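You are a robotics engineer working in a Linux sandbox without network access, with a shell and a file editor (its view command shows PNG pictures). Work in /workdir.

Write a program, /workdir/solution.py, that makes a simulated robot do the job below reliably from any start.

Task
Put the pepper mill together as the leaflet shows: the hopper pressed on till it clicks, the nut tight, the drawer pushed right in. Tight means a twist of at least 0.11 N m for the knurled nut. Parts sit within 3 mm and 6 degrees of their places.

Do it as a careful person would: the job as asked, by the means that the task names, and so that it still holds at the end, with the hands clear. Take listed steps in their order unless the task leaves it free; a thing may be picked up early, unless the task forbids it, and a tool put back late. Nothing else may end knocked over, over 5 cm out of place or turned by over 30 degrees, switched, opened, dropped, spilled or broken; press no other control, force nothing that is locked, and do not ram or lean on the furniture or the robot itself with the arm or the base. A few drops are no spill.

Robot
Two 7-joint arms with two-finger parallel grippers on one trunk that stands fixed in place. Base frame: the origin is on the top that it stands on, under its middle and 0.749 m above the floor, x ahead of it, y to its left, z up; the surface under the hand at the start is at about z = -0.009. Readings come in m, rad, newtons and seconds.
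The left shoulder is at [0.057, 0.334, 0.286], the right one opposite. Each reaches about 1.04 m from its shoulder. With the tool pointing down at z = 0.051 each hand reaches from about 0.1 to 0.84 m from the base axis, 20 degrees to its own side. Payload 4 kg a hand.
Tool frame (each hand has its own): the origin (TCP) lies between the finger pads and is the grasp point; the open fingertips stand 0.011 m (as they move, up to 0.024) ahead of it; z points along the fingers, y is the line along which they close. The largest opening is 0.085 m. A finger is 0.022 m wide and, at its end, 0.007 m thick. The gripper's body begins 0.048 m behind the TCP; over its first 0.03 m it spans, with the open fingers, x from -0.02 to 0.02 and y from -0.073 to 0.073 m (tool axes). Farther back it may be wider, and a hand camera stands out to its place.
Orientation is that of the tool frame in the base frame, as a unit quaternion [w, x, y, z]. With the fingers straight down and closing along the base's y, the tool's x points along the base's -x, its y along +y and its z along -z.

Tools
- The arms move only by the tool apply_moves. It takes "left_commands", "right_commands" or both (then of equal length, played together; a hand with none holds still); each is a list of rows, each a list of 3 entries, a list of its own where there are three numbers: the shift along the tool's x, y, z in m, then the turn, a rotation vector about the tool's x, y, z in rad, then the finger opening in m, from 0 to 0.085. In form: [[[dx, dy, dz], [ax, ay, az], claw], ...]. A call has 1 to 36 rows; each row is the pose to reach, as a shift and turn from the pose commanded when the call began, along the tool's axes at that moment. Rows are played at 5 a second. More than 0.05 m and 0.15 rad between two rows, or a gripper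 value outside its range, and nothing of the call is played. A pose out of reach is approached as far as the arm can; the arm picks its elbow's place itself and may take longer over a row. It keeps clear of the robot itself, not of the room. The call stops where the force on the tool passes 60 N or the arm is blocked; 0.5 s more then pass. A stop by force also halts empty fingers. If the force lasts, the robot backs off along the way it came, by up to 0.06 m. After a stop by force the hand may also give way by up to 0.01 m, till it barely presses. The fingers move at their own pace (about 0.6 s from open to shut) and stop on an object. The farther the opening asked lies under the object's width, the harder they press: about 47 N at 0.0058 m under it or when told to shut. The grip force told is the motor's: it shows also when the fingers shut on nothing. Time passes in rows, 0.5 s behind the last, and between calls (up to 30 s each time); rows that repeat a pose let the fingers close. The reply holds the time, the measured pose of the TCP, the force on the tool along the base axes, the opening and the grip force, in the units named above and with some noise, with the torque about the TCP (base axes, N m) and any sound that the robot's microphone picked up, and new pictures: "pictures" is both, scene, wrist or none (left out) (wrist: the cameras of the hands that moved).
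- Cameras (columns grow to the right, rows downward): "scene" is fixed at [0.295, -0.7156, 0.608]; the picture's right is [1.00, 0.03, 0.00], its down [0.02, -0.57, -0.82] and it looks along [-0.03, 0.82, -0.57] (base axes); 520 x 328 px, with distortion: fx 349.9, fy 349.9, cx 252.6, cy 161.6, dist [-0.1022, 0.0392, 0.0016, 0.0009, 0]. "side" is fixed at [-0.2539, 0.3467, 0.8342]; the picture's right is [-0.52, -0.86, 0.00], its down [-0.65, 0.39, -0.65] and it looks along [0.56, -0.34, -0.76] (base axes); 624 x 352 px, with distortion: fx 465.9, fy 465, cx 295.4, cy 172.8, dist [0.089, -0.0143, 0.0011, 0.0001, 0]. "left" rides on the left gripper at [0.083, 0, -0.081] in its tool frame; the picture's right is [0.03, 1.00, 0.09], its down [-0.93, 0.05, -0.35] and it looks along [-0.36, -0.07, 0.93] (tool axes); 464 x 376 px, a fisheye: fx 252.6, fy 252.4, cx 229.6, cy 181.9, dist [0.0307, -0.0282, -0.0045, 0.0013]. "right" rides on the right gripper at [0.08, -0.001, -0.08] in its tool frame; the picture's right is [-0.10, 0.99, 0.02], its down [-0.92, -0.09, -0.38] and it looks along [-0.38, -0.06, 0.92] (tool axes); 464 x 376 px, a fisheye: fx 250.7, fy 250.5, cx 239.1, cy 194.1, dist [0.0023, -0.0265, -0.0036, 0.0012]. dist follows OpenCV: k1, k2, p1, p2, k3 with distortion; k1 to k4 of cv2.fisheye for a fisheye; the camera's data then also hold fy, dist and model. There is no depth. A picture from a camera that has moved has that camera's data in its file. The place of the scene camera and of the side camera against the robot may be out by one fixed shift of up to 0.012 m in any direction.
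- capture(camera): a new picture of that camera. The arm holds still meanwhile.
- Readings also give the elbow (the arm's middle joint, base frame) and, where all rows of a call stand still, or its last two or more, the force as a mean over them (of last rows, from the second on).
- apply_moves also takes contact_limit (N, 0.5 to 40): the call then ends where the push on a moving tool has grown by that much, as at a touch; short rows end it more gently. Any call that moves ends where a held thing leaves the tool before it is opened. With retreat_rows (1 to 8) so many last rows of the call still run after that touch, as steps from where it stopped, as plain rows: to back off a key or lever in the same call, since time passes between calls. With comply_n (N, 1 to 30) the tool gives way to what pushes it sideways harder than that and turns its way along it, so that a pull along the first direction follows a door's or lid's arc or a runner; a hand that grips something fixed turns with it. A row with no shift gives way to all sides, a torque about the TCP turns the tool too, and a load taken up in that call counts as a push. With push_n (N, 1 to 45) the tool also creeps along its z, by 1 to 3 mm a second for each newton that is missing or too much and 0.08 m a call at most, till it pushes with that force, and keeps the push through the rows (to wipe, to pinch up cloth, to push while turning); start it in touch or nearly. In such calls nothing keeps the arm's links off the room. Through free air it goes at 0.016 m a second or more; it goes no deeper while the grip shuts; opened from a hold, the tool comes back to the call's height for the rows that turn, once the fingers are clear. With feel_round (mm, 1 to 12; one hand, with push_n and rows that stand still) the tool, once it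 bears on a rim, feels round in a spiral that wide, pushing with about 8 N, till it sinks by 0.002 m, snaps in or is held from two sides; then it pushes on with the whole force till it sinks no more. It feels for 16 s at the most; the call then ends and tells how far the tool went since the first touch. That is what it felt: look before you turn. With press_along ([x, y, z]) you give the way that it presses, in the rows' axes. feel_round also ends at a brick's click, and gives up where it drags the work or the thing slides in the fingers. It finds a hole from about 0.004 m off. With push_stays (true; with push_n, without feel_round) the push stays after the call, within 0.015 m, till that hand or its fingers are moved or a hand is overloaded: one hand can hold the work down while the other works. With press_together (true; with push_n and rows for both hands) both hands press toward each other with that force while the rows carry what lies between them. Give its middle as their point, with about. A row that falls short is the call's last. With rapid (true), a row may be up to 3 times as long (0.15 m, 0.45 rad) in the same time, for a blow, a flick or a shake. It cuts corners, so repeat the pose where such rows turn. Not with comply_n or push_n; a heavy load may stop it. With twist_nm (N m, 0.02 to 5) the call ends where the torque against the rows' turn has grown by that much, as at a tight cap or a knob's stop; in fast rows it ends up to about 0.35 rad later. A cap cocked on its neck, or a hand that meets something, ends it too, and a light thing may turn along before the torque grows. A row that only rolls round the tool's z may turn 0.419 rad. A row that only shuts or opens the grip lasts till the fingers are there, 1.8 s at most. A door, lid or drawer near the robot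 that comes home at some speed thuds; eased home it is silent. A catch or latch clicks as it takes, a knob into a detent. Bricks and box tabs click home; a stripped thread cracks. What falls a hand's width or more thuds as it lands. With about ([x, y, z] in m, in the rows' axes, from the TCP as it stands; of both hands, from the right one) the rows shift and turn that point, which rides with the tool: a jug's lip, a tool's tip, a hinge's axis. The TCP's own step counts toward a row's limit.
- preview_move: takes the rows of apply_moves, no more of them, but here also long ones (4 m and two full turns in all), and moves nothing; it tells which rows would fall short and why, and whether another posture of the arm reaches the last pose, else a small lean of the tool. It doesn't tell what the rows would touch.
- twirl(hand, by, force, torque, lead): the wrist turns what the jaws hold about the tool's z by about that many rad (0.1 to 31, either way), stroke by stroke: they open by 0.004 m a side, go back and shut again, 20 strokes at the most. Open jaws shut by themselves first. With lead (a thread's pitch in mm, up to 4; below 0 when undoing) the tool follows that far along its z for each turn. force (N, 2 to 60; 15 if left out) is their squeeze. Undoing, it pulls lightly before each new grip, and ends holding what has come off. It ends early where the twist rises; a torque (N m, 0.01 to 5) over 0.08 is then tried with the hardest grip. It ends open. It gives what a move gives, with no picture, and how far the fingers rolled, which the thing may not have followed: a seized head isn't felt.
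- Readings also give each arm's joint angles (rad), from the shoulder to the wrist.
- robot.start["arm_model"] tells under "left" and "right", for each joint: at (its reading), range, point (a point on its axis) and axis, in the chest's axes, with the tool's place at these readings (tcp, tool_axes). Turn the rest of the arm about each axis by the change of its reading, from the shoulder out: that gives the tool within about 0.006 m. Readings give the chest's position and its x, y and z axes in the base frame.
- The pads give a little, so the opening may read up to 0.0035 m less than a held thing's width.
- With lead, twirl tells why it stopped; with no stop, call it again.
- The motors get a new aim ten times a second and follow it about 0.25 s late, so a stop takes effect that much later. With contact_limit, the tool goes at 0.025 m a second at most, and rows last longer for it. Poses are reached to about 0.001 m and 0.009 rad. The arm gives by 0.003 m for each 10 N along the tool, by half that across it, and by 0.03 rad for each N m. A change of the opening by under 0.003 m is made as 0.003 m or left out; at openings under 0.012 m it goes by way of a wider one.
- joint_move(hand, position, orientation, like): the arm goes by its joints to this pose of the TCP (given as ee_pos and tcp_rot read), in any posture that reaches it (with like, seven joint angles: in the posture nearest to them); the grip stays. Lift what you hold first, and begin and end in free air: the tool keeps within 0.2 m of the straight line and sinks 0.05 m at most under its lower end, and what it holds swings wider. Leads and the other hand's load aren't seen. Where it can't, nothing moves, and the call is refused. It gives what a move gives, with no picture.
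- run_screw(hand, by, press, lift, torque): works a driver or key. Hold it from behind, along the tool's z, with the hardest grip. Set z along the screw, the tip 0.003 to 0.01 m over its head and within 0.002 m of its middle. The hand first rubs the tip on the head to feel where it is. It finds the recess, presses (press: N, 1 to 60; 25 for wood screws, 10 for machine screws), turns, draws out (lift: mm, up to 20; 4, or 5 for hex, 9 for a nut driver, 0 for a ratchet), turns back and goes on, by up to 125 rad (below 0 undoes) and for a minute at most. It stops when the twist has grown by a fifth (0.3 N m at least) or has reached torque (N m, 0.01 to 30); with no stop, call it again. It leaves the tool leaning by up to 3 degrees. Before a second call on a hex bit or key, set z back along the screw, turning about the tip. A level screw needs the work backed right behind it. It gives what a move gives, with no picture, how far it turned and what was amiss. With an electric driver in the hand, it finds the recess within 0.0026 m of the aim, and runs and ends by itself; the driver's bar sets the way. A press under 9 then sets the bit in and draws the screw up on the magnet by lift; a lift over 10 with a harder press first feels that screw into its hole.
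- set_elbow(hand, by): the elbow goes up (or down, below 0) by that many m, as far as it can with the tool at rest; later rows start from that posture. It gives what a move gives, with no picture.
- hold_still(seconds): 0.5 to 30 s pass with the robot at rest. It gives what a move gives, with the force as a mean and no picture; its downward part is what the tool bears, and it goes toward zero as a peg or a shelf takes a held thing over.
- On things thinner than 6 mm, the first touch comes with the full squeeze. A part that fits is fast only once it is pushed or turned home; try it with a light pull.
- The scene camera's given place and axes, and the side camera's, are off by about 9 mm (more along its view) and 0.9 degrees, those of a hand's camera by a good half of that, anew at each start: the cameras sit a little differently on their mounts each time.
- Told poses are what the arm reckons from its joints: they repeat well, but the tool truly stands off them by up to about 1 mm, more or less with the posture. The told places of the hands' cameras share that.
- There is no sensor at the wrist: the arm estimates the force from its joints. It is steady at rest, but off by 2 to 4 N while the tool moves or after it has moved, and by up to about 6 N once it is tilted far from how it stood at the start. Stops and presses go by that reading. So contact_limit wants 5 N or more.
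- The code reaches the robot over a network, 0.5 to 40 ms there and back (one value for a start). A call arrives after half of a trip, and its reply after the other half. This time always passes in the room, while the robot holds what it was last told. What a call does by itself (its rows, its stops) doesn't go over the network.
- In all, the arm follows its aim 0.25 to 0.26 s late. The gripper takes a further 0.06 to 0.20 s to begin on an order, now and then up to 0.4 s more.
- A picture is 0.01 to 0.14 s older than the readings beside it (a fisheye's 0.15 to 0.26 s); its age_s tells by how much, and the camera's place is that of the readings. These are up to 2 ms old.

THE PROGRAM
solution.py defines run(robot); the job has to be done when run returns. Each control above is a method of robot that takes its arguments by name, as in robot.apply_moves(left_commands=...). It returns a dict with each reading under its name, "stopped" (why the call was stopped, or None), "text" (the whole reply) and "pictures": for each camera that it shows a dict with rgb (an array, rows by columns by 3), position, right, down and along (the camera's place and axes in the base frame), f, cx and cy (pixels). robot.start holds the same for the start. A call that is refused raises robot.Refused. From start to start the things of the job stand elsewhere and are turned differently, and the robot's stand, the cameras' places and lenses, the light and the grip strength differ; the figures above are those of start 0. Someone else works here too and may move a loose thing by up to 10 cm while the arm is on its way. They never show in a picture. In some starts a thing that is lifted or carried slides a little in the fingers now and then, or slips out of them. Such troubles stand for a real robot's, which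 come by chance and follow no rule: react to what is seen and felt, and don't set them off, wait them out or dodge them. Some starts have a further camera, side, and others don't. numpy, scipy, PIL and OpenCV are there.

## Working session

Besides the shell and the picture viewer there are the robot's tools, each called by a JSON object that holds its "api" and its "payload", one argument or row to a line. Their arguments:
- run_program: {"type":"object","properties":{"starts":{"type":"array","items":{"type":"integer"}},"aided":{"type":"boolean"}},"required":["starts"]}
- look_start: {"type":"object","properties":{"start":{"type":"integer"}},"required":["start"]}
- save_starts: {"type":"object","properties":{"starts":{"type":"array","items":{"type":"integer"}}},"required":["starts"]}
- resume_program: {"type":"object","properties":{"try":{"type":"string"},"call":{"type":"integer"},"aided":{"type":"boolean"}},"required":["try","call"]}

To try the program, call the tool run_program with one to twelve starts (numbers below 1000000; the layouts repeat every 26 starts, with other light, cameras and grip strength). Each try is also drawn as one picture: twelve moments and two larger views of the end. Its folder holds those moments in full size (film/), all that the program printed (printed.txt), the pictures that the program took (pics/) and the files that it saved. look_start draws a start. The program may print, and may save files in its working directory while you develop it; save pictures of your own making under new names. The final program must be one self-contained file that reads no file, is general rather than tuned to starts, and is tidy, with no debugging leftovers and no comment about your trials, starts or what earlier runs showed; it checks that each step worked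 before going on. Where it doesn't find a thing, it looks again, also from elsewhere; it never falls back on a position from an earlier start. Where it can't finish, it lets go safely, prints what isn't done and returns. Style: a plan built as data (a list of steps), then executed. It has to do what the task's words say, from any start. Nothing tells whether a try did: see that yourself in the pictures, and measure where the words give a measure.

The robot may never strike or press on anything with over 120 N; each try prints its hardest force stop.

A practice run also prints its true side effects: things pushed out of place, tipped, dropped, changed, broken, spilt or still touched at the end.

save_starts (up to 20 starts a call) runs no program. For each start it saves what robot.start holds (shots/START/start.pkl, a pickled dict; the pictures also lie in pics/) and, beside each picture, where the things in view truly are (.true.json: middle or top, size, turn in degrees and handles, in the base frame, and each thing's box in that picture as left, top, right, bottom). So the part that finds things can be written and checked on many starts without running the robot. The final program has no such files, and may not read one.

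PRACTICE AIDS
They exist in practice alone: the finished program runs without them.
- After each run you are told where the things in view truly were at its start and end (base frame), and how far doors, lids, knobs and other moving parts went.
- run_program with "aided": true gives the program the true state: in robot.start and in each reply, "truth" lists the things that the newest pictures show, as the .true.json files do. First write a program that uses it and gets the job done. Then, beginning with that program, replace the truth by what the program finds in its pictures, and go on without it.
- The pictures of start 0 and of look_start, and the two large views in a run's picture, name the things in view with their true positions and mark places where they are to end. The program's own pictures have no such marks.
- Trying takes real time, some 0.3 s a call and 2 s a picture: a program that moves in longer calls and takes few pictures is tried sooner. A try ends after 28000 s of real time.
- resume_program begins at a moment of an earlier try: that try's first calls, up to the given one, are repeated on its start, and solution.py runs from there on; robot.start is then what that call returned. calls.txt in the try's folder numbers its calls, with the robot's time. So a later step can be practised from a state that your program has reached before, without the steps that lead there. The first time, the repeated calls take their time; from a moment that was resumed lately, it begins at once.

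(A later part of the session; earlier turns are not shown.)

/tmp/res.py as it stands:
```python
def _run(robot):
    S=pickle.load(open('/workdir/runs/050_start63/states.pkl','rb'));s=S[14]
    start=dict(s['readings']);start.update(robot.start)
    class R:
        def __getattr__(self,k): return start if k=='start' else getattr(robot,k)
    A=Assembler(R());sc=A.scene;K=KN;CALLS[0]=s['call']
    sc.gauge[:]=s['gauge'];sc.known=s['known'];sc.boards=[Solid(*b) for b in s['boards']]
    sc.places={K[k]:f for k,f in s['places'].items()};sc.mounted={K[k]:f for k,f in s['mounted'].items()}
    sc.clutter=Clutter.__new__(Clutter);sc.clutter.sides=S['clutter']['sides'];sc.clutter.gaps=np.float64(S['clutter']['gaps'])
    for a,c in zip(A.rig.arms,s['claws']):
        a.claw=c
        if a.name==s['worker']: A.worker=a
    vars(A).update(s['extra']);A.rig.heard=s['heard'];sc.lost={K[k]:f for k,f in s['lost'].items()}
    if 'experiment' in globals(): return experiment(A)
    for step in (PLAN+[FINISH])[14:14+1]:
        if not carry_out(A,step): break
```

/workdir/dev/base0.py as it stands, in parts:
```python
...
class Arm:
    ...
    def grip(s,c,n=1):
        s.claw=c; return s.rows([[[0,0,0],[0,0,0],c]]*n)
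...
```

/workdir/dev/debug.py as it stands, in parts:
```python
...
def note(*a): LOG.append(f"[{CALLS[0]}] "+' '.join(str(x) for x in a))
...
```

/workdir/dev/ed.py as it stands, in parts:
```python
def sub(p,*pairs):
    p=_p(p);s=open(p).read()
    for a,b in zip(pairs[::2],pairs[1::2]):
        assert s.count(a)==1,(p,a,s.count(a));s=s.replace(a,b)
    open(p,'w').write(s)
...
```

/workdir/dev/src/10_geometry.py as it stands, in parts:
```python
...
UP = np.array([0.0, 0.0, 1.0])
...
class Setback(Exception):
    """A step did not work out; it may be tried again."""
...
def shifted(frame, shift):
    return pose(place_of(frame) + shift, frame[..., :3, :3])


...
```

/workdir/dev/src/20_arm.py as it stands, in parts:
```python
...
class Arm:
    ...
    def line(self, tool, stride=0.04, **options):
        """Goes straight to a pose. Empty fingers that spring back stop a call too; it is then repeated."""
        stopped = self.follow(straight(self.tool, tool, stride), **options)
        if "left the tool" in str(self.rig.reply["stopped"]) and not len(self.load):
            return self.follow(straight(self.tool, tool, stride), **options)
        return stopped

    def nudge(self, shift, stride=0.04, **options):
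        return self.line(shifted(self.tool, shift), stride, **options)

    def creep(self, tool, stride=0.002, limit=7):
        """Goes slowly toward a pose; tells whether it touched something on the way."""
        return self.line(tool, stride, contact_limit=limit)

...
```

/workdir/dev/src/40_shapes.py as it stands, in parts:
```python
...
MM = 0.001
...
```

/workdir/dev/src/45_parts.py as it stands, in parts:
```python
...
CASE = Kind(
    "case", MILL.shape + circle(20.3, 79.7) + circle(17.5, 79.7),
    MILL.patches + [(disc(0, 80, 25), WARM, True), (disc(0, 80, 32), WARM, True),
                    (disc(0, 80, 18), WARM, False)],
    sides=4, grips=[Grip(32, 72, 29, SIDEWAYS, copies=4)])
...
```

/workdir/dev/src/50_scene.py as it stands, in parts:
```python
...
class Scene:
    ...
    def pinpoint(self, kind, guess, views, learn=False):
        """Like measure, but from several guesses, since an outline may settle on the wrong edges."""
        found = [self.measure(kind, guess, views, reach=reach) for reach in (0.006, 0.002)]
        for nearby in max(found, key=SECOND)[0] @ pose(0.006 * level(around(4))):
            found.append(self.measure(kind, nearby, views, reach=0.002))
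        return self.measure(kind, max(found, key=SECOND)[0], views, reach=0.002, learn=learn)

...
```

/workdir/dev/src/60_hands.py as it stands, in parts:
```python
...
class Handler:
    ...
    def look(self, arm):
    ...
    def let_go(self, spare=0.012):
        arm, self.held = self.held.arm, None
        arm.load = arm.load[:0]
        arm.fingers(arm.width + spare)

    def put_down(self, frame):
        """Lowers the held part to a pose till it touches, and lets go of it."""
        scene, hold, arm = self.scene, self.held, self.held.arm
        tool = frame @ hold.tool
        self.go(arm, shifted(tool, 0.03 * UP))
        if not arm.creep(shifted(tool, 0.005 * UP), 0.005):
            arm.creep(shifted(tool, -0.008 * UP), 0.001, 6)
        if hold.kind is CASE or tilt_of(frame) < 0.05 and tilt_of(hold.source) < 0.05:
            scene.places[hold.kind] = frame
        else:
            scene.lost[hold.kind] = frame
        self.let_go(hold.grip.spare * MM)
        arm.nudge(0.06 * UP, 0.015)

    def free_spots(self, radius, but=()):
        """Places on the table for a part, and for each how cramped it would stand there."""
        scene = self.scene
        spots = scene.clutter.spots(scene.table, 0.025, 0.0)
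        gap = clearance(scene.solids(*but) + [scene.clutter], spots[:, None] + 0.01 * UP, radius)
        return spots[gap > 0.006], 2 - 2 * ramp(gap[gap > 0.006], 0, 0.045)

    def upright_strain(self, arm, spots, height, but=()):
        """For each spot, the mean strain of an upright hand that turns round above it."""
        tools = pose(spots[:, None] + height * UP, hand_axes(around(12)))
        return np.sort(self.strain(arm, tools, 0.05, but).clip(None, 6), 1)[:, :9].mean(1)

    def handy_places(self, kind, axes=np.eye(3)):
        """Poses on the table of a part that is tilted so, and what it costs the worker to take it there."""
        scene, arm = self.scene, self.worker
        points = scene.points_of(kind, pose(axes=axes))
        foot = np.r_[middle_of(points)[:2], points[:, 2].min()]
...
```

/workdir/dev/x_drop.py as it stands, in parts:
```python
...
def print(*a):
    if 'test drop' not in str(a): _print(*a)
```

```bash
cd /workdir/dev; cat src/45_parts.py; cat resume.sh; cat build.sh; cat x_drop.py
```

```text
# ---------------------------------------------------------------------------- the parts

def disc(x, z, *radii):
    return np.vstack([radius * level(around(6 + 2 * radius)) + (x, 0, z) for radius in radii]) * MM


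def border(xs, width, z, *insets):
    return np.vstack([box((xs[0] + d, xs[1] - d), width - 2 * d, (z, z)).points for d in insets])


@dataclass
class Grip:
    """A way to hold a part, in mm: the width held, and where the fingertips are on the part."""
    width: float
    z: float
    x: float = 0.0
    headings: tuple = tuple(around(24))
    copies: int = 1  # how often the grip repeats round the part
    spare: float = 16.0  # how much wider the fingers open
    slack: float = 3.0  # how far the width that is met with may differ
    y: float = 0.0
    slant: float = 0.0  # how far the faces that are held are turned about y from upright

    def holds(self, size, lean):
        """The tool's poses in the part's frame; the hand leans about its closing line."""
        headings = np.array(self.headings)
        tips = (np.array([self.x, self.y, self.z]) * MM * size + 0.011 * abs(np.sin(lean)) * UP
                + np.clip(0.03 * lean, -0.008, 0.008) * level(headings))
        holds = pose(tips, about(1, self.slant) @ hand_axes(headings, lean, headings))
        holds = holds @ pose(-fingertips(self.width * MM * size) * UP)
        return np.concatenate([spun(pose(), turn) @ holds for turn in around(self.copies)])


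@dataclass(eq=False)
class Kind:
    """A part at its usual size, in mm: z is 0 at its foot, and x points to its front or its knob."""
    name: str
    shape: Shape
    patches: list  # (level points, a tone, whether it shows there)
    sides: int = 0  # how often its patches repeat in a turn; 0 if they are round
    guesses: int = 1  # how many turns of it only its edges tell apart
    grips: tuple = ()  # the first is the one to mount it with
    entry: float = 0.0  # its foot's height in the mill where it first has to fit,
    seat: float = 0.0  # where it is home,
    leeway: float = 2.8  # and how far above that it cannot have got stuck

    def __post_init__(self):
        self.part, self.within, self.forms = self, pose(), [self]

    def add_form(self, form, within):
        """Notes another way in which the part may be found, and the part's pose within that form."""
        form.part, form.within = self, within
        self.forms.append(form)

    def may_lie(self, tilt, waist, *grips, spin=0, slope=0, marks=Shape(), **changes):
        """Adds the form that the part takes when it has fallen over by `tilt` degrees.

        That form's x points to the part's top, and its origin lies under the part's point `waist`.
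        """
        axes = Rotation.from_euler("zyx", (spin, tilt, slope), degrees=True).as_matrix()
        points = self.shape.points @ axes.T
        within = pose(-np.r_[axes[:2] @ (waist[0], 0, waist[1]) * MM, points[:, 2].min()], axes)
        points = points + place_of(within)
        centre, rays = middle_of(points), level(around(48))
        sides = spatial.ConvexHull((points - centre)[:, :2]).equations
        rim = rays / (rays[:, :2] @ sides[:, :2].T / -sides[:, 2]).max(1)[:, None]
        tone = self.patches[0][1]
        patches = [(centre + np.vstack([0.4 * rim, 0.8 * rim]), tone, True),
                   (centre + rim + 0.013 * rays, tone, False)]
        patches += [(centre + 0.4 * rim, other, shows) for _, other, shows in self.patches if other != tone]
        self.add_form(Kind(self.name, (self.shape + marks).moved(within), grips=grips,
                           **{"patches": patches, **changes}), within)
        return self.forms[-1]


FORE_AND_AFT, SIDEWAYS = (0, np.pi), (np.pi / 2, -np.pi / 2)
MILL = Kind(
    "mill",
    box((-46.2, 46.2), 92.4, (0, 10.3)) + box((-39, 39), 78, (10.3, 72.7))
    + box((-45, 45), 90, (72.7, 80)),
    [(border((-45, 45), 90, 80, 3, 8), WARM, True),
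     (border((-45, 45), 90, 80, -6, -25), WARM, False)],
    sides=4)
CASE = Kind(
    "case", MILL.shape + circle(20.3, 79.7) + circle(17.5, 79.7),
    MILL.patches + [(disc(0, 80, 25), WARM, True), (disc(0, 80, 32), WARM, True),
                    (disc(0, 80, 18), WARM, False)],
    sides=4, grips=[Grip(32, 72, 29, SIDEWAYS, copies=4)])
BLOCK = Kind(
    "spindle block", box((-29.5, 29.5), 59, (0, 19.7)),
    [(border((-29, 29), 58, 20, 3, 8), WARM, True), (border((-29, 29), 58, 20, -6), WARM, False),
     ((35 * level(around(4) + np.pi / 4) + 20 * UP) * MM, WARM, True)],
    sides=4)
STAND = Kind(
    "spindle in its block", BLOCK.shape + turned((4.9, 42), (4.9, 77))
    + Shape([rod(0.077 * UP, 0.1 * UP, 0.0035)]), BLOCK.patches, sides=4, grips=[Grip(10, 60.8, spare=28)])
SPINDLE = Kind(
    "spindle",
    drum(3.6, 0, 14) + turned((11.5, 15), (11.5, 18), (5.5, 37)) + drum(4.9, 37, 75)
    + box((-3.5, 3.5), 7, (75, 84)) + drum(3, 84, 95),
    [(disc(0, 20, 8), GREY, True), (disc(0, 60, 2), BUSY, True), (disc(0, 20, 22), GREY, False)],
    grips=[Grip(10, 56, spare=22)], entry=72, seat=49, leeway=7)
RING = Kind(
    "burr ring", drum(16.1, 0, 19.7) + circle(13.4, 19.7) + circle(13.4, 0),
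    [(disc(0, 12, 4, 9, 13), GREY, True), (disc(0, 12, 26), GREY, False)],
    grips=[Grip(32.5, 11.5), Grip(32.5, 4, 8, FORE_AND_AFT, copies=12)], entry=80, seat=70, leeway=4)
HOPPER = Kind(
    "hopper", drum(28.4, 20, 33.2) + circle(25.4, 33.2) + circle(9.4, 33.2) + drum(21.7, 0, 10.5)
    + turned((21.7, 10.5), (28.4, 20)),
    [(disc(0, 28, 8, 20, 25), WARM, True), (disc(0, 28, 35), WARM, False)],
    grips=[Grip(56.5, 11)], entry=112, seat=80, leeway=6)
LID = Kind(
    "lid", drum(28.5, 0, 6) + circle(6.8, 11) + circle(5.8, 0),
    [(disc(0, 6, 12, 19, 25), BLACK, True), (disc(0, 6, 34), BLACK, False)],
    grips=[Grip(57, 0)], entry=134, seat=113, leeway=6)
CRANK = Kind(
    "crank", drum(10.3, 0, 8.3) + box((-3.8, 3.8), 7.6, (8.3, 8.3)) + box((10, 49), 10.6, (0, 3.7))
    + (turned((8.7, 8), (11.2, 23.5)) + dome(11.2, 23.5, 33.5)).at(56.6),
    [(disc(56.6, 20, 3, 7), WARM, True), (disc(56.6, 20, 18), WARM, False),
     (disc(0, 6, 4, 10), BUSY, True), (border((14, 40), 10, 6, 0), BUSY, True),
     (border((-20, 80), 40, 6, 0), BUSY, False)],
    sides=1, grips=[Grip(20.5, 0.5, 0, FORE_AND_AFT), Grip(22, 13, 56.6)],
    entry=144, seat=124, leeway=3.3)
NUT = Kind(
    "nut", drum(10.9, 0, 11.7) + dome(10.4, 11.7, 18) + circle(3.3, 0),
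    [(disc(0, 12, 3, 6, 10), BUSY, True), (disc(0, 12, 3, 7), WARM, False),
     (disc(0, 12, 3, 7), BLACK, False), (disc(0, 6, 25), BUSY, False),
     (disc(0, 12, 2), GLINTING, True)],
    grips=[Grip(21.5, 2.5), Grip(21.5, 2.5, 8, FORE_AND_AFT, copies=12)], entry=144, seat=139)
DRAWER_FRONT = box((33.7, 39), 62.2, (0, 35.7)) + drum(7.4, 48.3, 54.3).at(0, 18.3, about(1, np.pi / 2))
DRAWER = Kind(
    "drawer", box((-35, 33.7), 56.8, (0, 31)) + box((-31, 29.7), 48.8, (31, 31)) + DRAWER_FRONT,
    [(border((-35, 39), 57, 28, 3, 10, 18, 25), WARM, True), (disc(50, 20, 3), WARM, True),
     (border((-35, 41), 57, 28, -6), WARM, False)],
    sides=1, guesses=2, grips=[Grip(62.5, 12, 34, FORE_AND_AFT), Grip(57, 12, 0, FORE_AND_AFT),
                               Grip(4, 18, -33, SIDEWAYS)], seat=10)
ON_THE_TABLE = (LID, CASE, DRAWER, STAND, HOPPER, CRANK, RING, NUT)

SPINDLE.add_form(STAND, pose(4.8 * MM * UP))
SPINDLE.may_lie(97, (0, 58), Grip(10, 1, 0, FORE_AND_AFT), Grip(23, 5, -40, FORE_AND_AFT, spare=12),
                Grip(10, 1, 20, FORE_AND_AFT, spare=10), sides=1,
                patches=[(disc(-35, 11, 3, 6), GREY, True), (border((-55, 35), 8, 7, 0), BUSY, True),
                         (border((-72, 52), 46, 7, 0), BUSY, False), (border((-72, 52), 46, 7, 0), GREY, False)])
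RING.may_lie(90, (0, 10), Grip(32.5, 3, 8, FORE_AND_AFT, copies=2), Grip(20, 8, 0, SIDEWAYS), guesses=7)
HOPPER.may_lie(71, (0, 26), Grip(56.5, 14, 0, FORE_AND_AFT), Grip(33.5, 20, -7, SIDEWAYS, slant=-0.33),
               guesses=12)
HOPPER.may_lie(180, (0, 26), Grip(56.5, 1.5, 0, FORE_AND_AFT), Grip(43.5, 22), marks=circle(19.5, 0))
LID.may_lie(90, (0, 3), Grip(57, 18, 0, FORE_AND_AFT), Grip(7, 40, 0, SIDEWAYS), sides=2, guesses=2)
LID.may_lie(171.5, (0, 3), Grip(57, 1, 0, FORE_AND_AFT), Grip(57, 1), guesses=6)
NUT_ON_ITS_SIDE = NUT.may_lie(88, (0, 7), Grip(21.5, 1, 10, FORE_AND_AFT), Grip(18, 3, 2, SIDEWAYS))
NUT_UPSIDE_DOWN = NUT.may_lie(180, (0, 6), Grip(21.5, 1, 6, FORE_AND_AFT, copies=2), Grip(21.5, 4), patches=[
    (disc(0, 18, 1), GREY, True), (disc(0, 18, 4), BUSY, True), (disc(0, 18, 8), BLACK, False),
    (disc(0, 18, 8), WARM, False), (disc(0, 6, 25), BUSY, False)])
DRAWER.may_lie(90, (36, 18), Grip(62.5, 58, 0, FORE_AND_AFT), Grip(35.7, 58, 0, SIDEWAYS),
               spin=180, sides=2, guesses=2)
DRAWER.may_lie(176, (0, 16), Grip(57, 6, 0, FORE_AND_AFT), spin=180, sides=2, guesses=2)
for way in (1, -1):
    DRAWER.may_lie(90, (2, 16), Grip(74, 41, 3, FORE_AND_AFT, spare=10), Grip(31, 36, 0, SIDEWAYS),
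                   spin=90 * way, sides=2, guesses=2)
for ways, roll, pitch, edges, z in (((1, -1), 75, -4, (-22, -20), 8), ((1, -1), 148, 17, (-16, -6), 16),
                                    ((1,), 180, 22, (-5, 5), 17)):
    for way in ways:
        lever = np.array([(x, -y * way, z) for x in edges for y in range(20, 63, 4)])
        CRANK.may_lie(roll, (56.6, 23.5), Grip(22, 1, 0, FORE_AND_AFT),
                      Grip(12, 1, np.mean(edges) + 2, SIDEWAYS, spare=26, slack=10, y=-56 * way),
                      spin=90 * way, slope=pitch * way, sides=1,
                      patches=[(disc(0, 11, 3, 7), WARM, True), (disc(0, 11, 22), WARM, False),
                               (lever * MM, BUSY, True), ((lever + (20, 0, 0)) * MM, BUSY, False)])
#!/bin/bash
# usage: resume.sh runs/NNN_startS step [laststep]
cd /workdir
cat > /tmp/res.py <<P
def _run(robot):
    S=pickle.load(open('/workdir/$1/states.pkl','rb'));s=S[$2]
    start=dict(s['readings']);start.update(robot.start)
    class R:
        def __getattr__(self,k): return start if k=='start' else getattr(robot,k)
    A=Assembler(R());sc=A.scene;K=KN;CALLS[0]=s['call']
    sc.gauge[:]=s['gauge'];sc.known=s['known'];sc.boards=[Solid(*b) for b in s['boards']]
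    sc.places={K[k]:f for k,f in s['places'].items()};sc.mounted={K[k]:f for k,f in s['mounted'].items()}
    sc.clutter=Clutter.__new__(Clutter);sc.clutter.sides=S['clutter']['sides'];sc.clutter.gaps=np.float64(S['clutter']['gaps'])
    for a,c in zip(A.rig.arms,s['claws']):
        a.claw=c
        if a.name==s['worker']: A.worker=a
    vars(A).update(s['extra']);A.rig.heard=s['heard'];sc.lost={K[k]:f for k,f in s['lost'].items()}
    if 'experiment' in globals(): return experiment(A)
    for step in (PLAN+[FINISH])[$2:${3:-99}+1]:
        if not carry_out(A,step): break
P
cat /tmp/res.py $4 > /tmp/res2.py
dev/build.sh /tmp/res2.py
python -c "import pickle;print('call',pickle.load(open('/workdir/$1/states.pkl','rb'))[$2]['call'])"
#!/bin/bash
cd /workdir
if [ "$1" = final ]; then cat dev/src/*.py | grep -v '# DEBUG$' > solution.py; else cat dev/src/*.py dev/debug.py $1 > solution.py; fi
python -c "import solution" && wc -l solution.py; rm -rf __pycache__
DROP={'p':0.85,'kinds':[SPINDLE,SPINDLE,RING,HOPPER,LID,CRANK,NUT,DRAWER],'rng':None,'nf':0}
_pick=Handler.pick_up
def _pick_up(self,hold):
    _pick(self,hold)
    if DROP['rng'] is None: DROP['rng']=np.random.default_rng(int(abs(self.scene.gauge[0])*1e9))
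    r=DROP['rng']
    if hold.kind in DROP['kinds']:
        DROP['kinds'].remove(hold.kind)
        if r.random()<DROP['p']:
            arm=hold.arm;claw=arm.claw;h=r.uniform(0.05,0.15)
            while h>0 and arm.room(shifted(arm.tool,h*UP),self.in_the_way(arm))<0: h-=0.02
            arm.nudge(h*UP,0.03)
            side=0.05*level(bearing(place_of(self.scene.places[CASE]-arm.tool)))
            if (hold.kind is SPINDLE and SPINDLE not in DROP['kinds'] or r.random()<0.2) and arm.room(shifted(arm.tool,side),self.in_the_way(arm))>0.01: arm.nudge(side,0.03)
            arm.load=arm.load[:0];arm.fingers(arm.width+0.008);arm.fingers(claw)
            note('DROP',hold.kind.name,arm.tool[:3,3])
            raise Setback('test drop')
Handler.pick_up=_pick_up
_find=Handler.find
def _find2(self,kind):
    try: _find(self,kind);DROP['nf']=0
    except Setback:
        DROP['nf']+=1
        if DROP['nf']>1: raise RuntimeError('give up')
        raise
    f=self.scene.form_of(kind);t=TRUTH.get(TN[kind])
    if t: note('FOUND',KEY[f],self.scene.places[f][:2,3],'truth',t['centre'],t['tilt'])
Handler.find=_find2
_print=print
def print(*a):
    if 'test drop' not in str(a): _print(*a)
```

```bash
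cd /workdir; cat > solution.py <<'E'
import numpy as np
def run(robot):
    s=robot.start
    print({k:v for k,v in s.items() if k.startswith('right') or k in('stopped','heard','time')})
    r=robot.capture(camera='right'); r=robot.capture(camera='scene')
    for t in r.get('truth',[]):
        if 'case' in t['name']: print(t)
E
```

```text
(no output)
```

{"api": "resume_program", "payload": {
  "try": "053_start69",
  "call": 146,
  "aided": true
}}

```text
start 69: the program ran to its end; ended at 245 s after 2 calls; force stops 0; side effects: mill box is still touched; picture: runs/054_start69/film.png
truly, at the start (base frame, m): pepper mill case middle [0.286, 0.112, 0.04], turned -19.0 degrees; grinder spindle middle [0.197, 0.012, 0.052], turned -83.0 degrees; burr ring middle [0.162, 0.448, 0.008], turned -46.0 degrees; hopper lid middle [0.064, 0.163, 0.003], turned 83.0 degrees; crank middle [0.133, 0.106, 0.015], turned -162.0 degrees; pepper drawer middle [0.288, 0.334, 0.017], turned -136.0 degrees; brass hopper middle [0.322, 0.492, 0.015], turned -86.0 degrees; knurled nut middle [0.137, 0.333, 0.007], turned 63.0 degrees; pepper mill leaflet middle [0.552, 0.103, 0.128], turned -77.0 degrees; pillar candle middle [0.339, -0.168, 0.03], turned -47.0 degrees; brass finial middle [0.275, -0.115, 0.008], turned -92.0 degrees; spindle block middle [0.197, 0.012, 0.008], turned -87.0 degrees; brass finial middle [0.225, -0.143, 0.008], turned -63.0 degrees; brass finial middle [0.24, -0.186, 0.008], turned -48.0 degrees; wide pane middle [0.256, -0.279, 0.056], turned -3.0 degrees; brass finial middle [0.196, -0.215, 0.008], turned -103.0 degrees
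truly, at the end (base frame, m): pepper mill case middle [0.299, 0.159, 0.102], turned 4.0 degrees; grinder spindle middle [0.197, 0.012, 0.052], turned -83.0 degrees; burr ring middle [0.162, 0.448, 0.008], turned -46.0 degrees; hopper lid middle [0.064, 0.163, 0.003], turned 83.0 degrees; crank middle [0.133, 0.106, 0.015], turned -162.0 degrees; pepper drawer middle [0.288, 0.334, 0.017], turned -136.0 degrees; brass hopper middle [0.322, 0.492, 0.015], turned -86.0 degrees; knurled nut middle [0.137, 0.333, 0.007], turned 63.0 degrees; spindle block middle [0.197, 0.012, 0.008], turned -87.0 degrees; pepper mill leaflet middle [0.552, 0.103, 0.128], turned -77.0 degrees; brass finial middle [0.275, -0.115, 0.008], turned -92.0 degrees; brass finial middle [0.225, -0.143, 0.008], turned -63.0 degrees; pillar candle middle [0.339, -0.168, 0.03], turned -47.0 degrees; brass finial middle [0.24, -0.186, 0.008], turned -48.0 degrees; brass finial middle [0.196, -0.215, 0.008], turned -103.0 degrees; wide pane middle [0.256, -0.279, 0.056], turned -3.0 degrees
{'stopped': None, 'time': 245.1, 'right_ee_pos': [0.3016, 0.1194, 0.1566], 'right_tcp_rot': [-0.001, 1.0, 0.031, 0.0], 'right_contact_force': [-1.0, -1.8, -3.5], 'right_wrist_torque': [0.08, -0.08, 0.04], 'right_width': 0.0483, 'right_gripper_force': 0.1, 'right_joint angles': [1.222, 0.614, 0.239, 1.515, -0.162, 1.03, -0.88], 'right_elbow': [0.1488, -0.1031, 0.629], "right joints allow a turn about the tool's z of": [2.793, -4.887]}
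{'name': 'pepper mill case', 'centre': [0.299, 0.159, 0.102], 'size': [0.098, 0.098, 0.084], 'yaw': 4.0, 'tilt': 0, 'foot_top_z': [0.06, 0.144]}
```

```bash
cd /workdir; ls runs/054_start69/pics; python3 -c "
import cv2,glob
f=sorted(glob.glob('runs/054_start69/pics/*right.png'))[-1]
im=cv2.imread(f)[100:376,60:400];cv2.imwrite('/tmp/m.png',cv2.resize(im,None,fx=3.5,fy=3.5,interpolation=cv2.INTER_CUBIC))"; grep -h "grip case" runs/0[3-5]*/log.txt | awk '{print $4,$5, $4-$5}' | tr '\n' ';'
```

```text
176_right.json
176_right.png
177_scene.json
177_scene.png
31.7 32.1 -0.4;31.7 32.1 -0.4;31.7 32.1 -0.4;31.7 32.1 -0.4;31.7 32.1 -0.4;31.3 31.9 -0.6;31.2 32.0 -0.8;30.8 30.8 0;30.8 31.1 -0.3;30.8 31.1 -0.3;31.2 31.9 -0.7;30.8 31.1 -0.3;31.2 31.6 -0.4;30.4 30.5 -0.1;30.4 30.5 -0.1;32.4 33.5 -1.1;30.8 31.1 -0.3;31.2 31.6 -0.4;30.4 30.5 -0.1;32.4 33.5 -1.1;31.2 31.0 0.2;31.2 31.4 -0.2;32.8 33.4 -0.6;31.3 32.0 -0.7;31.3 31.8 -0.5;30.4 30.4 0;31.2 31.3 -0.1;30.4 30.3 0.1;31.9 32.8 -0.9;30.8 31.0 -0.2;30.4 30.7 -0.3;31.2 31.8 -0.6;30.4 30.6 -0.2;32.3 33.5 -1.2;30.7 31.2 -0.5;30.7 31.2 -0.5;30.8 31.3 -0.5;31.2 31.3 -0.1;
```

View /tmp/m.png

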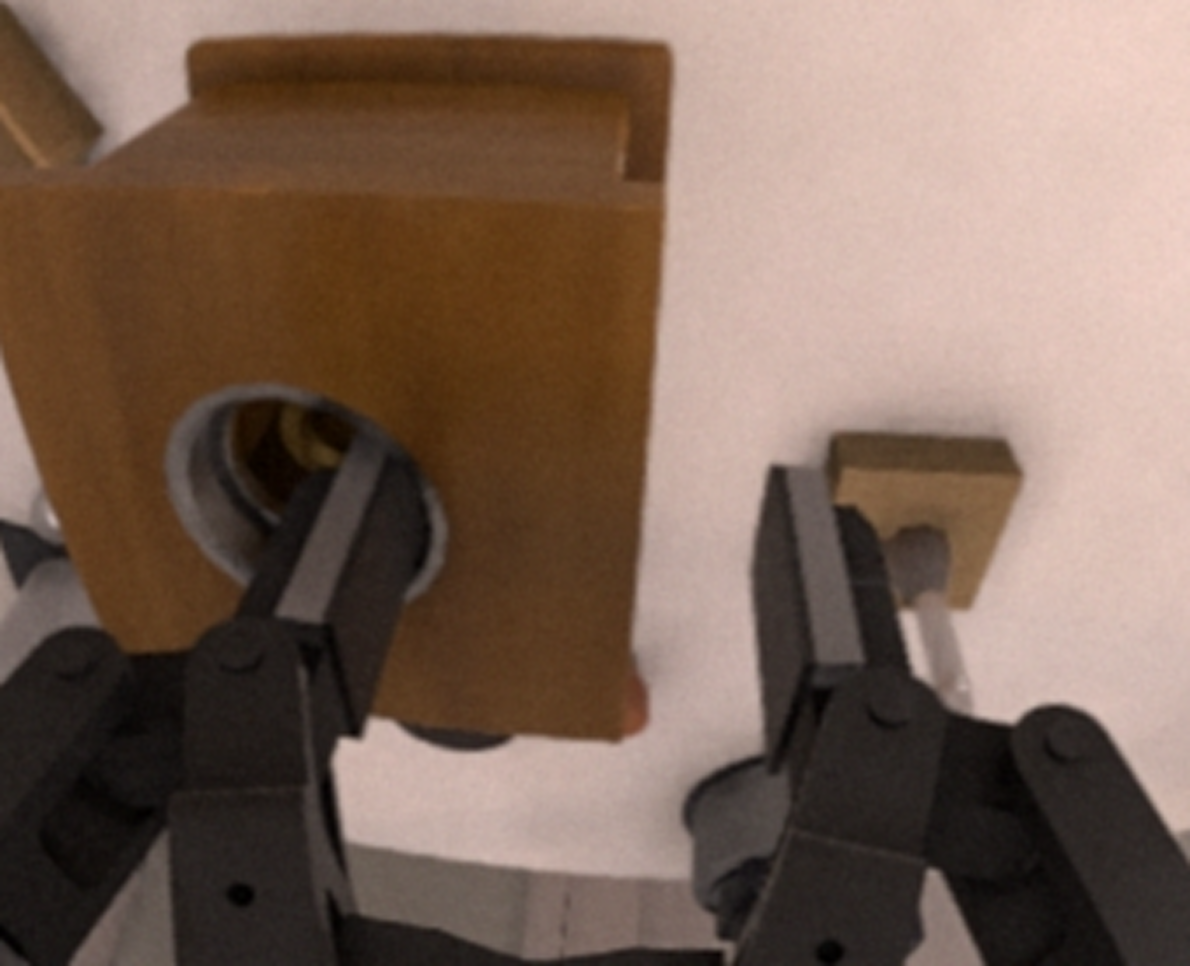

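```bash
cd /workdir; cat > solution.py <<'E'
import numpy as np
def run(robot):
    w=robot.start['right_width']
    def mv(zs,**k):
        r=robot.apply_moves(right_commands=[[[0,0,z],[0,0,0],w] for z in zs],**k)
        print(r['right_ee_pos'],r['right_contact_force'],r['stopped'],r.get('heard'))
    print(robot.start['right_ee_pos'])
    mv([0.001,0.002,0.003,0.004,0.005],contact_limit=15)
    mv([-0.015,-0.03,-0.045])
    r=robot.capture(camera='right')
E
```

```text
(no output)
```

{"api": "resume_program", "payload": {
  "try": "053_start69",
  "call": 145,
  "aided": true
}}

```text
start 69: the program ran to its end; ended at 246 s after 3 calls; force stops 0; side effects: none; picture: runs/055_start69/film.png
truly, at the start (base frame, m): pepper mill case middle [0.286, 0.112, 0.04], turned -19.0 degrees; grinder spindle middle [0.197, 0.012, 0.052], turned -83.0 degrees; burr ring middle [0.162, 0.448, 0.008], turned -46.0 degrees; hopper lid middle [0.064, 0.163, 0.003], turned 83.0 degrees; crank middle [0.133, 0.106, 0.015], turned -162.0 degrees; pepper drawer middle [0.288, 0.334, 0.017], turned -136.0 degrees; brass hopper middle [0.322, 0.492, 0.015], turned -86.0 degrees; knurled nut middle [0.137, 0.333, 0.007], turned 63.0 degrees; pepper mill leaflet middle [0.552, 0.103, 0.128], turned -77.0 degrees; pillar candle middle [0.339, -0.168, 0.03], turned -47.0 degrees; brass finial middle [0.275, -0.115, 0.008], turned -92.0 degrees; spindle block middle [0.197, 0.012, 0.008], turned -87.0 degrees; brass finial middle [0.225, -0.143, 0.008], turned -63.0 degrees; brass finial middle [0.24, -0.186, 0.008], turned -48.0 degrees; wide pane middle [0.256, -0.279, 0.056], turned -3.0 degrees; brass finial middle [0.196, -0.215, 0.008], turned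 -103.0 degrees
truly, at the end (base frame, m): pepper mill case middle [0.299, 0.156, 0.04], turned 4.0 degrees; grinder spindle middle [0.197, 0.012, 0.052], turned -83.0 degrees; burr ring middle [0.162, 0.448, 0.008], turned -46.0 degrees; hopper lid middle [0.064, 0.163, 0.003], turned 83.0 degrees; crank middle [0.133, 0.106, 0.015], turned -162.0 degrees; pepper drawer middle [0.288, 0.334, 0.017], turned -136.0 degrees; brass hopper middle [0.322, 0.492, 0.015], turned -86.0 degrees; knurled nut middle [0.137, 0.333, 0.007], turned 63.0 degrees; spindle block middle [0.197, 0.012, 0.008], turned -87.0 degrees; pepper mill leaflet middle [0.552, 0.103, 0.128], turned -77.0 degrees; brass finial middle [0.275, -0.115, 0.008], turned -92.0 degrees; brass finial middle [0.225, -0.143, 0.008], turned -63.0 degrees; pillar candle middle [0.339, -0.168, 0.03], turned -47.0 degrees; brass finial middle [0.24, -0.186, 0.008], turned -48.0 degrees; brass finial middle [0.196, -0.215, 0.008], turned -103.0 degrees; wide pane middle [0.256, -0.279, 0.056], turned -3.0 degrees
[0.3022, 0.1201, 0.0962]
[0.3023, 0.1204, 0.0945] [1.1, -0.2, 4.1] None None
[0.3018, 0.1187, 0.1369] [0.6, -0.4, 0.0] None None
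```

```bash
cd /workdir/dev; cat src/50_scene.py; cat ed.py
```

```text
# ---------------------------------------------------------------------------- the scene

GAUGE_SPREAD = np.r_[MOUNT_SPREAD, MOUNT_SPREAD, 0.01, 0.04]
SURE = 0.19  # the least merit of a part that is found anew
FAINT = (NUT, CRANK, SPINDLE)  # the edges of bright steel hardly show from close by


class Scene:
    """What is known of the table: its height, the parts' size and poses, and what is in the way."""

    def __init__(self, fixed):
        self.gauge = np.r_[np.zeros(13), 1.0]  # the two cameras' mounts, the table's height, the size
        self.known = np.diag(GAUGE_SPREAD ** -2.0)
        self.fixed, self.boards, self.clutter, self.overview = list(fixed), [], None, []
        self.places = {}  # the poses of the things on the table
        self.mounted = {}  # the poses of the parts in the mill, in the case's frame
        self.lost = {}  # the last known poses of the parts that have to be looked for
        self.hints = {}  # for each part, the best match that was too poor to trust

    @property
    def table(self):
        return self.gauge[12]

    @property
    def size(self):
        return self.gauge[13]

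    def solids_of(self, kind):
        frames = {kind: self.places[kind]}
        if kind is CASE:
            frames.update({part: self.places[CASE] @ seat for part, seat in self.mounted.items()})
        return [solid.moved(frame, self.size) for part, frame in frames.items() for solid in part.shape.solids]

    def solids(self, *but):
        kinds = [kind for kind in self.places if kind.part not in [each.part for each in but]]
        return self.fixed + self.boards + [solid for kind in kinds for solid in self.solids_of(kind)]

    def within(self, form):
        return pose(place_of(form.within) * self.size, form.within[:3, :3])

    def pose_of(self, form):
        """The pose of the part that lies on the table in this form."""
        return self.places[form] @ self.within(form)

    def points_of(self, kind, frame=None):
        return carry(self.places[kind] if frame is None else frame, kind.shape.points * self.size)

    def in_mill(self, x=0.0, z=0.0, turn=0.0):
        """A pose given in the case's frame, in mm at the usual size."""
        return spun(self.places[CASE] @ pose(np.array([x, 0, z]) * MM * self.size), turn)

    def study(self, views):
        """Works out the cameras' mounts and all that stands on the table from views over it."""
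        self.known, self.places, self.overview = np.diag(GAUGE_SPREAD ** -2.0), {}, views
        self.known[:12, :12], points = calibrate(views, self.gauge[:12])
        self.boards, chart = find_boards(points), None
        for kind in ON_THE_TABLE:
            chart = chart or self.chart(kind, views, (0.45, 0, 0), 0.72)
            if self.search([kind], chart) and kind in (LID, CASE):
                self.places[kind] = self.fit(kind.shape, self.places[kind], views, 0.01, learn=True)[0]
                chart = None
        self.clutter = Clutter(views, self.table, self.solids())

    def set_table(self, height):
        """Takes in the table's height as it was felt, which also fixes the cameras' depth."""
        weight = np.eye(14)[12] / 0.0004 ** 2
        self.known += np.diag(weight)
        self.gauge += np.linalg.solve(self.known, weight * (height - self.table))
        for frame in self.places.values():
            frame[2, 3] = self.table

    def fit(self, shape, frame, views, reach=0.006, free=(0, 1, 5), axes=np.eye(3),
            learn=False, blockers=()):
        """Moves a shape's pose till its outline lies on edges of the pictures.

        Returns the pose and the share of the outline that does. `free` picks from the three shifts
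        and three turns along `axes`; with `learn`, the gauge is adjusted too.
        """
        change, before, support = np.zeros(6), self.gauge.copy(), 0.0
        spread = np.where(np.isin(range(6), free), [0.01] * 3 + [0.2] * 3, 1e-6)
        prior = linalg.block_diag(np.diag(spread ** -2.0), *[self.known] * learn)

        def moved():
            return pose(place_of(frame) + axes @ change[:3] + UP * (self.table - before[12]),
                        rotation(axes @ change[3:]) @ frame[:3, :3])

        def misses():
            now = moved()
            return np.concatenate([((view.project(carry(now, points * self.size)) - edge) * across).sum(1)
                                   for view, points, edge, across in found])

        for share in (1, 1, 0.7, 0.5, 0.35, 0.25, 0.15, 0, 0):
            found, clarity, widths = [], [], []
            for view in views:
                now = moved()
                points, directions, sharp = shape.outline(carry(np.linalg.inv(now), [view.place])[0] / self.size)
                spots = carry(now, points * self.size)
                pixels = view.project(spots)
                keep = (sample(view.usable, pixels) > 0.99) & in_sight(spots, view.place, blockers, 0.3)
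                if keep.sum() < 8:
                    continue
                along = unit(view.project(spots + 1e-4 * directions @ now[:3, :3].T) - pixels)
                across = np.where(sharp[:, None], along[:, ::-1] * (1, -1), along)[keep]
                width = max(1.0, share * reach * view.focal[0] / length(view.place - spots.mean(0)))
                offset, clear = view.edges_near(pixels[keep], across, width)
                found.append((view, points[keep], pixels[keep] + offset[:, None] * across, across))
                clarity.append(clear)
                widths.append(np.full(len(clear), width))
            if not found:
                self.gauge[:] = before
                return frame, 0.0
            miss, jacobian = slopes(misses, [change] + [self.gauge] * learn)
            weights = np.concatenate(clarity) / (1 + (miss / np.concatenate(widths)) ** 2) ** 2
            weighted, support = jacobian.T * weights, weights.mean()
            known = prior + weighted @ jacobian
            so_far = np.r_[change, self.gauge - before][:len(prior)]
            step = np.linalg.solve(known, prior @ so_far + weighted @ miss)
            change -= step[:6]
            self.gauge[:len(step) - 6] -= step[6:]
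        if learn:
            self.known = np.linalg.inv(np.linalg.inv(known)[6:, 6:])
        return moved(), support

    def vacant(self, kind, points):
        """Which points lie clear of all known things but this one."""
        return clearance(self.solids(kind), points[..., None, :], 0.007) > 0

    def likeness(self, kind, frame, views, strict=True):
        """How well the tones at a pose are those of this kind of part, from 0 to 1.

        Unless `strict`, the tones that should not show there are not asked for.
        """
        score = 1.0
        for points, tone, shows in self.looks_of(kind).patches:
            points = carry(frame, points * self.size)
            tones, seen = tones_at(views, points)
            share = tones[:, tone] * seen / (seen.sum() + 1e-9)
            score *= share.sum() if shows else 1 - strict * share[self.vacant(kind, points)].sum()
        return score

    def candidates(self, kind, chart, count):
        """The upright poses at which a chart's tones are most like those of this kind of part."""
        vacant = self.vacant(kind, chart.cells + 0.004 * UP)
        best, best_yaw = np.zeros(vacant.shape), np.zeros(vacant.shape)
        for yaw in np.arange(0, 2 * np.pi / kind.sides, 0.16) if kind.sides else [0.0]:
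            score = 1.0
            for points, tone, shows in self.looks_of(kind).patches:
                share = chart.mean_over(points @ about(2, yaw).T * self.size, tone, vacant)
                score = score * (share if shows else 1 - share)
            best_yaw[score > best] = yaw
            best = np.maximum(best, score)
        peaks = (best == ndimage.maximum_filter(best, 11)) & (best > 0.05)
        peaks &= vacant & (chart.layer(0)[1] > 0.1)
        if kind.part in self.lost:
            best *= 1 + ramp(length((chart.cells - place_of(self.lost[kind.part]))[..., :2]), 0.2, 0.05)
        if CASE in self.places:
            peaks &= length(chart.cells - place_of(self.places[CASE])) < 0.85
        return pose(chart.cells[peaks], about(2, best_yaw[peaks]))[np.argsort(-best[peaks])[:count]]

    def unblocked(self, kind, views):
        """The views without what the arms' foot plates and the mill hide of a part."""
        covers = [solid.corners for solid in self.fixed if solid.half[2] < 0.02]
        if kind is not CASE and CASE in self.places:
            covers.append(self.points_of(CASE))
            covers += [self.points_of(part, self.places[CASE] @ seat) for part, seat in self.mounted.items()]
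        return [functools.reduce(View.without, covers, view) for view in views]

    def chart(self, kind, views, middle, half):
        return Chart(self.unblocked(kind, views), (middle[0], middle[1], self.table), half)

    def looks_of(self, kind):
        return MILL if kind is CASE and HOPPER in self.mounted else kind

    def measure(self, kind, guess, views, strict=False, **options):
        """A part's pose near a guess, and the merit of that match."""
        blockers = self.solids_of(CASE)[3 * (kind is CASE):] if CASE in self.places else ()
        frame, support = self.fit(self.looks_of(kind).shape, guess, views, blockers=blockers, **options)
        return frame, support * self.likeness(kind, frame, self.unblocked(kind, views), strict)

    def pinpoint(self, kind, guess, views, learn=False):
        """Like measure, but from several guesses, since an outline may settle on the wrong edges."""
        found = [self.measure(kind, guess, views, reach=reach) for reach in (0.006, 0.002)]
        for nearby in max(found, key=SECOND)[0] @ pose(0.006 * level(around(4))):
            found.append(self.measure(kind, nearby, views, reach=0.002))
        return self.measure(kind, max(found, key=SECOND)[0], views, reach=0.002, learn=learn)

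    def views_on(self, point, views):
        """Those of the views that show a point, the steepest first."""
        weights = {view: tones_at([view], point)[1] for view in views
                   if in_sight(point[None], view.place, self.fixed + self.boards, 0.4)[0]}
        return sorted(filter(weights.get, weights), key=weights.get, reverse=True)

    def matches(self, forms, chart, count=5):
        """The likeliest poses on a chart of a part in any of these forms: (merit, form, pose), best first."""
        found, mill = [], self.solids_of(CASE) if CASE in self.places else []
        for form in forms:
            if form is STAND and BLOCK in self.places:
                continue
            middle = form.patches[0][0].mean(0)
            for guess in self.candidates(form, chart, count):
                views = self.views_on(place_of(guess) + 0.01 * UP, chart.views)[:4]
                if views:
                    turns = spun(guess @ pose(middle), around(form.guesses)) @ pose(-middle)
                    fits = [self.measure(form, each, views, strict=True) for each in turns]
                    frame, merit = max(fits, key=SECOND)
                    merit *= (1 if form in ON_THE_TABLE else 0.92) * len(views[:2]) / len(chart.views[:2])
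                    if form is CASE or clearance(mill, self.points_of(form, frame), 0) > -0.006:
                        found.append((merit, form, frame))
        note("search", forms[0].name, [sorted((round(m, 2) for m, f, _ in found if f is g), reverse=True)[:3 if len(forms) == 1 else 2] for g in forms])  # DEBUG
        return sorted(found, key=FIRST, reverse=True)

    def search(self, forms, chart, least=SURE, count=5):
        """Notes the best match on a chart, if it is good enough; tells whether it is."""
        merit, form, frame = (self.matches(forms, chart, count) or [(0, None, None)])[0]
        if merit < least:
            if form:
                self.hints[form.part] = frame
            return False
        if form.guesses == 1 and form in self.places:  # of the turns that look alike, keep the one it had
            turn = yaw_of(self.places[form]) - yaw_of(frame)
            frame = spun(frame, turn - wrap(form.sides * turn) / max(form.sides, 1))
        self.forget(form.part)
        self.places[form] = frame
        return True

    def form_of(self, kind):
        return next((form for form in kind.forms if form in self.places), None)

    def settle_nut(self, views):
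        """Tells from close views how the nut lies: on its side, it shows its knurl on top."""
        foot = place_of(self.places.pop(self.form_of(NUT)))
        turn = stripes(views, foot + 0.0185 * UP)
        guesses = ([(NUT, 0), (NUT_UPSIDE_DOWN, 0)] if turn is None
                   else [(NUT_ON_ITS_SIDE, turn), (NUT_ON_ITS_SIDE, turn + np.pi)])
        found = [(*self.measure(form, spun(pose(foot), yaw), views), form) for form, yaw in guesses]
        note("  settle", [(KEY[k], round(np.degrees(yaw_of(f))), round(s, 2)) for f, s, k in found])  # DEBUG
        frame, _, form = max(found, key=SECOND)
        self.places[form] = frame
        return form

    def forget(self, kind):
        self.lost.pop(kind, None)
        for form in [kind, *kind.forms]:
            self.places.pop(form, None)

    def track(self, kind, views):
        """Brings a part's pose up to date, also if it has been moved; returns the merit, 0 if it is not seen."""
        frame, merit = self.pinpoint(kind, self.places[kind], views)
        note("track", kind.name, len(views), round(merit, 2), (frame - self.places[kind])[:2, 3] * 1000)  # DEBUG
        least = 0.04 if kind.part in FAINT else 0.12
        if merit < least + 0.05 and self.search([kind], self.chart(kind, views, place_of(frame), 0.17)):
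            return SURE
        if merit < least:
            return 0
        self.places[kind] = frame
        return merit

    def lintel_shade(self, frame, views):
        """How much darker a case's face is under the drawer's lintel than over it; None if unseen."""
        spots = [(39, y, z) for z in (45.5, 47.5, 36, 38.5) for y in range(-21, 22, 3)]
        spots = carry(frame, np.array(spots) * MM * self.size)
        return shade(*np.split(spots, 2), [
            view for view in views if unit(view.place - spots.mean(0)) @ frame[:3, 0] > 0.33
            and in_sight(spots, view.place, self.solids(CASE), 0.3).all()])

    def spindle_in_block(self, views):
        """Whether the spindle's dark cone shows on the block."""
        top, cone = (carry(self.places[BLOCK], disc(0, 21, radius) * self.size) for radius in (23, 8))
        return (shade(top, cone, views) or 0) > 0.22


class Chart:
    """The tones of some views, laid out over a square of the table at any height."""
    STEP = 0.002

    def __init__(self, views, middle, half):
        ticks = np.arange(-half, half, self.STEP)
        self.cells = np.stack(np.meshgrid(ticks, ticks, [0], indexing="ij"), -1)[:, :, 0] + middle
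        self.strips = np.array_split(self.cells, len(ticks) ** 2 // 30000 + 1)
        self.views, self.layers = views, {}

    def layer(self, height):
        height = round(height, 3)
        if height not in self.layers:
            strips = [tones_at(self.views, strip + height * UP) for strip in self.strips]
            self.layers[height] = [np.concatenate(each, dtype=np.float16) for each in zip(*strips)]
        return self.layers[height]

    def mean_over(self, points, tone, mask):
        """For each cell, the mean of a tone over these level points round it."""
        steps = np.round(points[:, :2] / self.STEP).astype(int)
        reach = np.abs(steps).max()
        kernel = np.zeros((2 * reach + 1,) * 2, np.float32)
        np.add.at(kernel, tuple((steps + reach).T), 1 / len(points))
        return cv2.filter2D(np.float32(self.layer(points[0, 2])[0][..., tone] * mask), -1, kernel)


def shade(light, dark, views):
    """How much darker some points show than others; None if no view shows them all."""
    shades = []
    for view in views:
        pixels = view.project(light), view.project(dark)
        if sample(view.usable, np.vstack(pixels)).min() > 0.99:
            first, second = (sample(view.rgb.mean(-1), each).mean() + 2 for each in pixels)
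            shades.append(np.log(first / second))
    return np.median(shades) if shades else None


def stripes(views, middle):
    """The bearing of the knurl's lines on a level patch about a point; None if it shows none."""
    grid, turns = np.mgrid[-9:9.1:0.5, -9:9.1:0.5, 0:1].T[0], around(36)[:18]
    window, ripple = np.exp(-0.5 * (length(grid) / 4) ** 2), np.zeros(len(turns))
    phases = np.multiply.outer(grid @ level(turns + np.pi / 2).T, 2 * np.pi / np.array([2.6, 3, 3.5, 4.1]))
    for view in views:
        light = np.log(sample(np.float32(view.rgb.mean(-1)), view.project(middle + grid * MM)) + 6)
        fine = (light - blur(light, 2)).clip(-0.1, 0.1) * window / window.sum()
        ripple += np.abs(np.tensordot(fine, np.exp(1j * phases))).max(1) / len(views)
    note("  stripes", round(ripple.max() - np.median(ripple), 4))  # DEBUG
    return turns[ripple.argmax()] if ripple.max() - np.median(ripple) > 0.007 else None


def find_boards(points):
    """Solids for the leaflets, which show as steeply sloping planes among the matched points."""
    boards, chance = [], np.random.default_rng(0)
    points = points[points[:, 2] > 0.015]
    while len(points) > 30 and len(boards) < 3:
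        seeds = points[chance.integers(len(points), size=(3, 4000))]
        normals = unit(np.cross(seeds[1] - seeds[0], seeds[2] - seeds[0]))
        steep = np.abs(np.abs(normals[:, 2]) - 0.5) < 0.2
        normals, seeds = normals[steep], seeds[0, steep]
        near = np.abs(normals @ points.T - (normals * seeds).sum(1)[:, None]) < 0.005
        near &= spatial.distance.cdist(seeds, points) < 0.42
        if not len(near):
            break
        on = points[near[(near @ (1 + 3 * (points[:, 2] > 0.12))).argmax()]]
        normal = np.linalg.svd(on - on.mean(0), full_matrices=False)[2][2]
        normal = normal * np.sign(normal[2])
        sideways = unit(np.cross(UP, normal))
        on = on[np.argsort(on @ sideways)]
        on = max(np.split(on, np.nonzero(np.diff(on @ sideways) > 0.1)[0] + 1), key=len)
        if (on[:, 2] > 0.1).sum() < 15:
            break
        left, right = np.percentile(on @ sideways, (0.5, 99.5))
        upward = np.cross(normal, sideways)
        middle = on.mean(0) + upward * (0.145 - on[:, 2].mean()) / upward[2]
        middle += sideways * ((left + right) / 2 - middle @ sideways) - 0.05 * normal
        half = (right - left) / 2 + np.clip(0.42 - (right - left), 0.03, 0.12)
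        boards.append(Solid(pose(middle, np.column_stack([sideways, upward, normal])),
                            (half, 0.16 / upward[2], 0.054)))
        points = points[boards[-1].distance(points) > 0.02]
    return boards


class Clutter:
    """The rough room taken by things that are not known solids, and by whatever may stand well
    outside the stretch of table that the known things span, walls included."""
    STEP, CORNER = 0.01, np.array([-0.5, -1.0, 0.0])
    frame, half = pose(), (2, 2, 2)

    def __init__(self, views, table, solids):
        def reach(region, rise):
            return np.hypot(ndimage.distance_transform_edt(region)[..., None], rise.clip(0), dtype=np.float32)

        feet = np.array([place_of(solid.frame)[:2] for solid in solids if solid.frame[2, 3] < 0.2])
        self.sides = spatial.ConvexHull(feet, qhull_options="QJ").equations
        cells = np.moveaxis(np.indices((180, 200, 1)), 0, -1)[:, :, 0] * self.STEP + self.CORNER
        low, high = feet.min(0) - 0.14, np.maximum(feet.max(0), (0.7, 0)) + 0.14
        walled = ((cells[..., :2] < low) | (cells[..., :2] > high)).any(-1)
        heights = np.maximum(0.4 * (self.outside(cells) > 0.2), walled)
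        standing = (heights == 0) & (tones_at(views, cells)[1] > 0.01)
        for height in (0.0, 0.05):
            standing &= clearance(solids, (cells + height * UP)[:, :, None], 0.018 + 0.4 * height) > 0
        for height in np.arange(0.005, 0.14, 0.02):
            standing &= tones_at(views, cells + (table + height) * UP)[0][..., BARE] < 0.3
            heights[standing] = height + 0.015
        tops, rungs, gap, depth = np.round(heights / self.STEP), np.arange(60), np.inf, np.inf
        for top in np.unique(tops):
            gap = np.minimum(gap, reach(tops < top, rungs + 1 - top)) if top else gap
            depth = np.minimum(depth, reach(tops > top, top - rungs))
        self.gaps = (gap - 0.5 - 0.2 * depth) * self.STEP

    def outside(self, points):
        return (points[..., :2] @ self.sides[:, :2].T + self.sides[:, 2]).max(-1)

    def spots(self, table, step, beyond):
        """Places on a grid over the known stretch of table, reaching this far beyond it."""
        spots = np.mgrid[-0.2:1.1:step, -0.9:0.9:step, table:table + 0.5].reshape(3, -1).T
        return spots[self.outside(spots) < beyond]

    def distance(self, points):
        indices = np.moveaxis((points - self.CORNER) / self.STEP, -1, 0)
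        return ndimage.map_coordinates(self.gaps, indices, order=1, mode="nearest")
def sub(p,*pairs):
    p=_p(p);s=open(p).read()
    for a,b in zip(pairs[::2],pairs[1::2]):
        assert s.count(a)==1,(p,a,s.count(a));s=s.replace(a,b)
    open(p,'w').write(s)
def between(p,a,b,new):
    p=_p(p);s=open(p).read();i=s.index(a);j=s.index(b,i+1) if b else len(s);open(p,'w').write(s[:i]+new+s[j:])
def _p(p):
    import glob
    return glob.glob(f'/workdir/dev/src/{p}_*.py')[0] if isinstance(p,int) else p
```

```bash
cd /workdir; python3 - <<'E'
exec(open('dev/ed.py').read())
sub(60,'''        self.let_go(hold.grip.spare * MM)
        arm.nudge(0.06 * UP, 0.015)
''','''        self.let_go(hold.grip.spare * MM)
        if hold.form is CASE:
            self.draw_out_of_case(arm)
        arm.nudge(0.06 * UP, 0.015)

    def draw_out_of_case(self, arm):
        """Gets a finger out of the case's round hole. Its pad may wedge there, which a push down undoes."""
        scene, tool = self.scene, arm.tool
        for push in (15, 22, 30):
            arm.creep(shifted(tool, -0.0004 * push * UP), 0.001, push)
            arm.line(shifted(tool, 0.025 * UP), 0.008)
            views = [self.look(arm)]
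            standing, hanging = (scene.pinpoint(CASE, shifted(scene.places[CASE], lift * UP), views)[1]
                                 for lift in (0, 0.025))
            note("drawn out", round(standing, 2), round(hanging, 2))  # DEBUG
            if standing >= hanging:
                return
        raise Setback("the case hangs on the finger")
''')
E
dev/resume.sh runs/053_start69 3 4
```

```text
2456 solution.py
call 101
```

```bash
cd /workdir; sed -i 's/for push in (15, 22, 30):/for push in (0.6, 15, 22, 30):/' solution.py; grep -n "for push in" solution.py
```

```text
1678:        for push in (0.6, 15, 22, 30):
```

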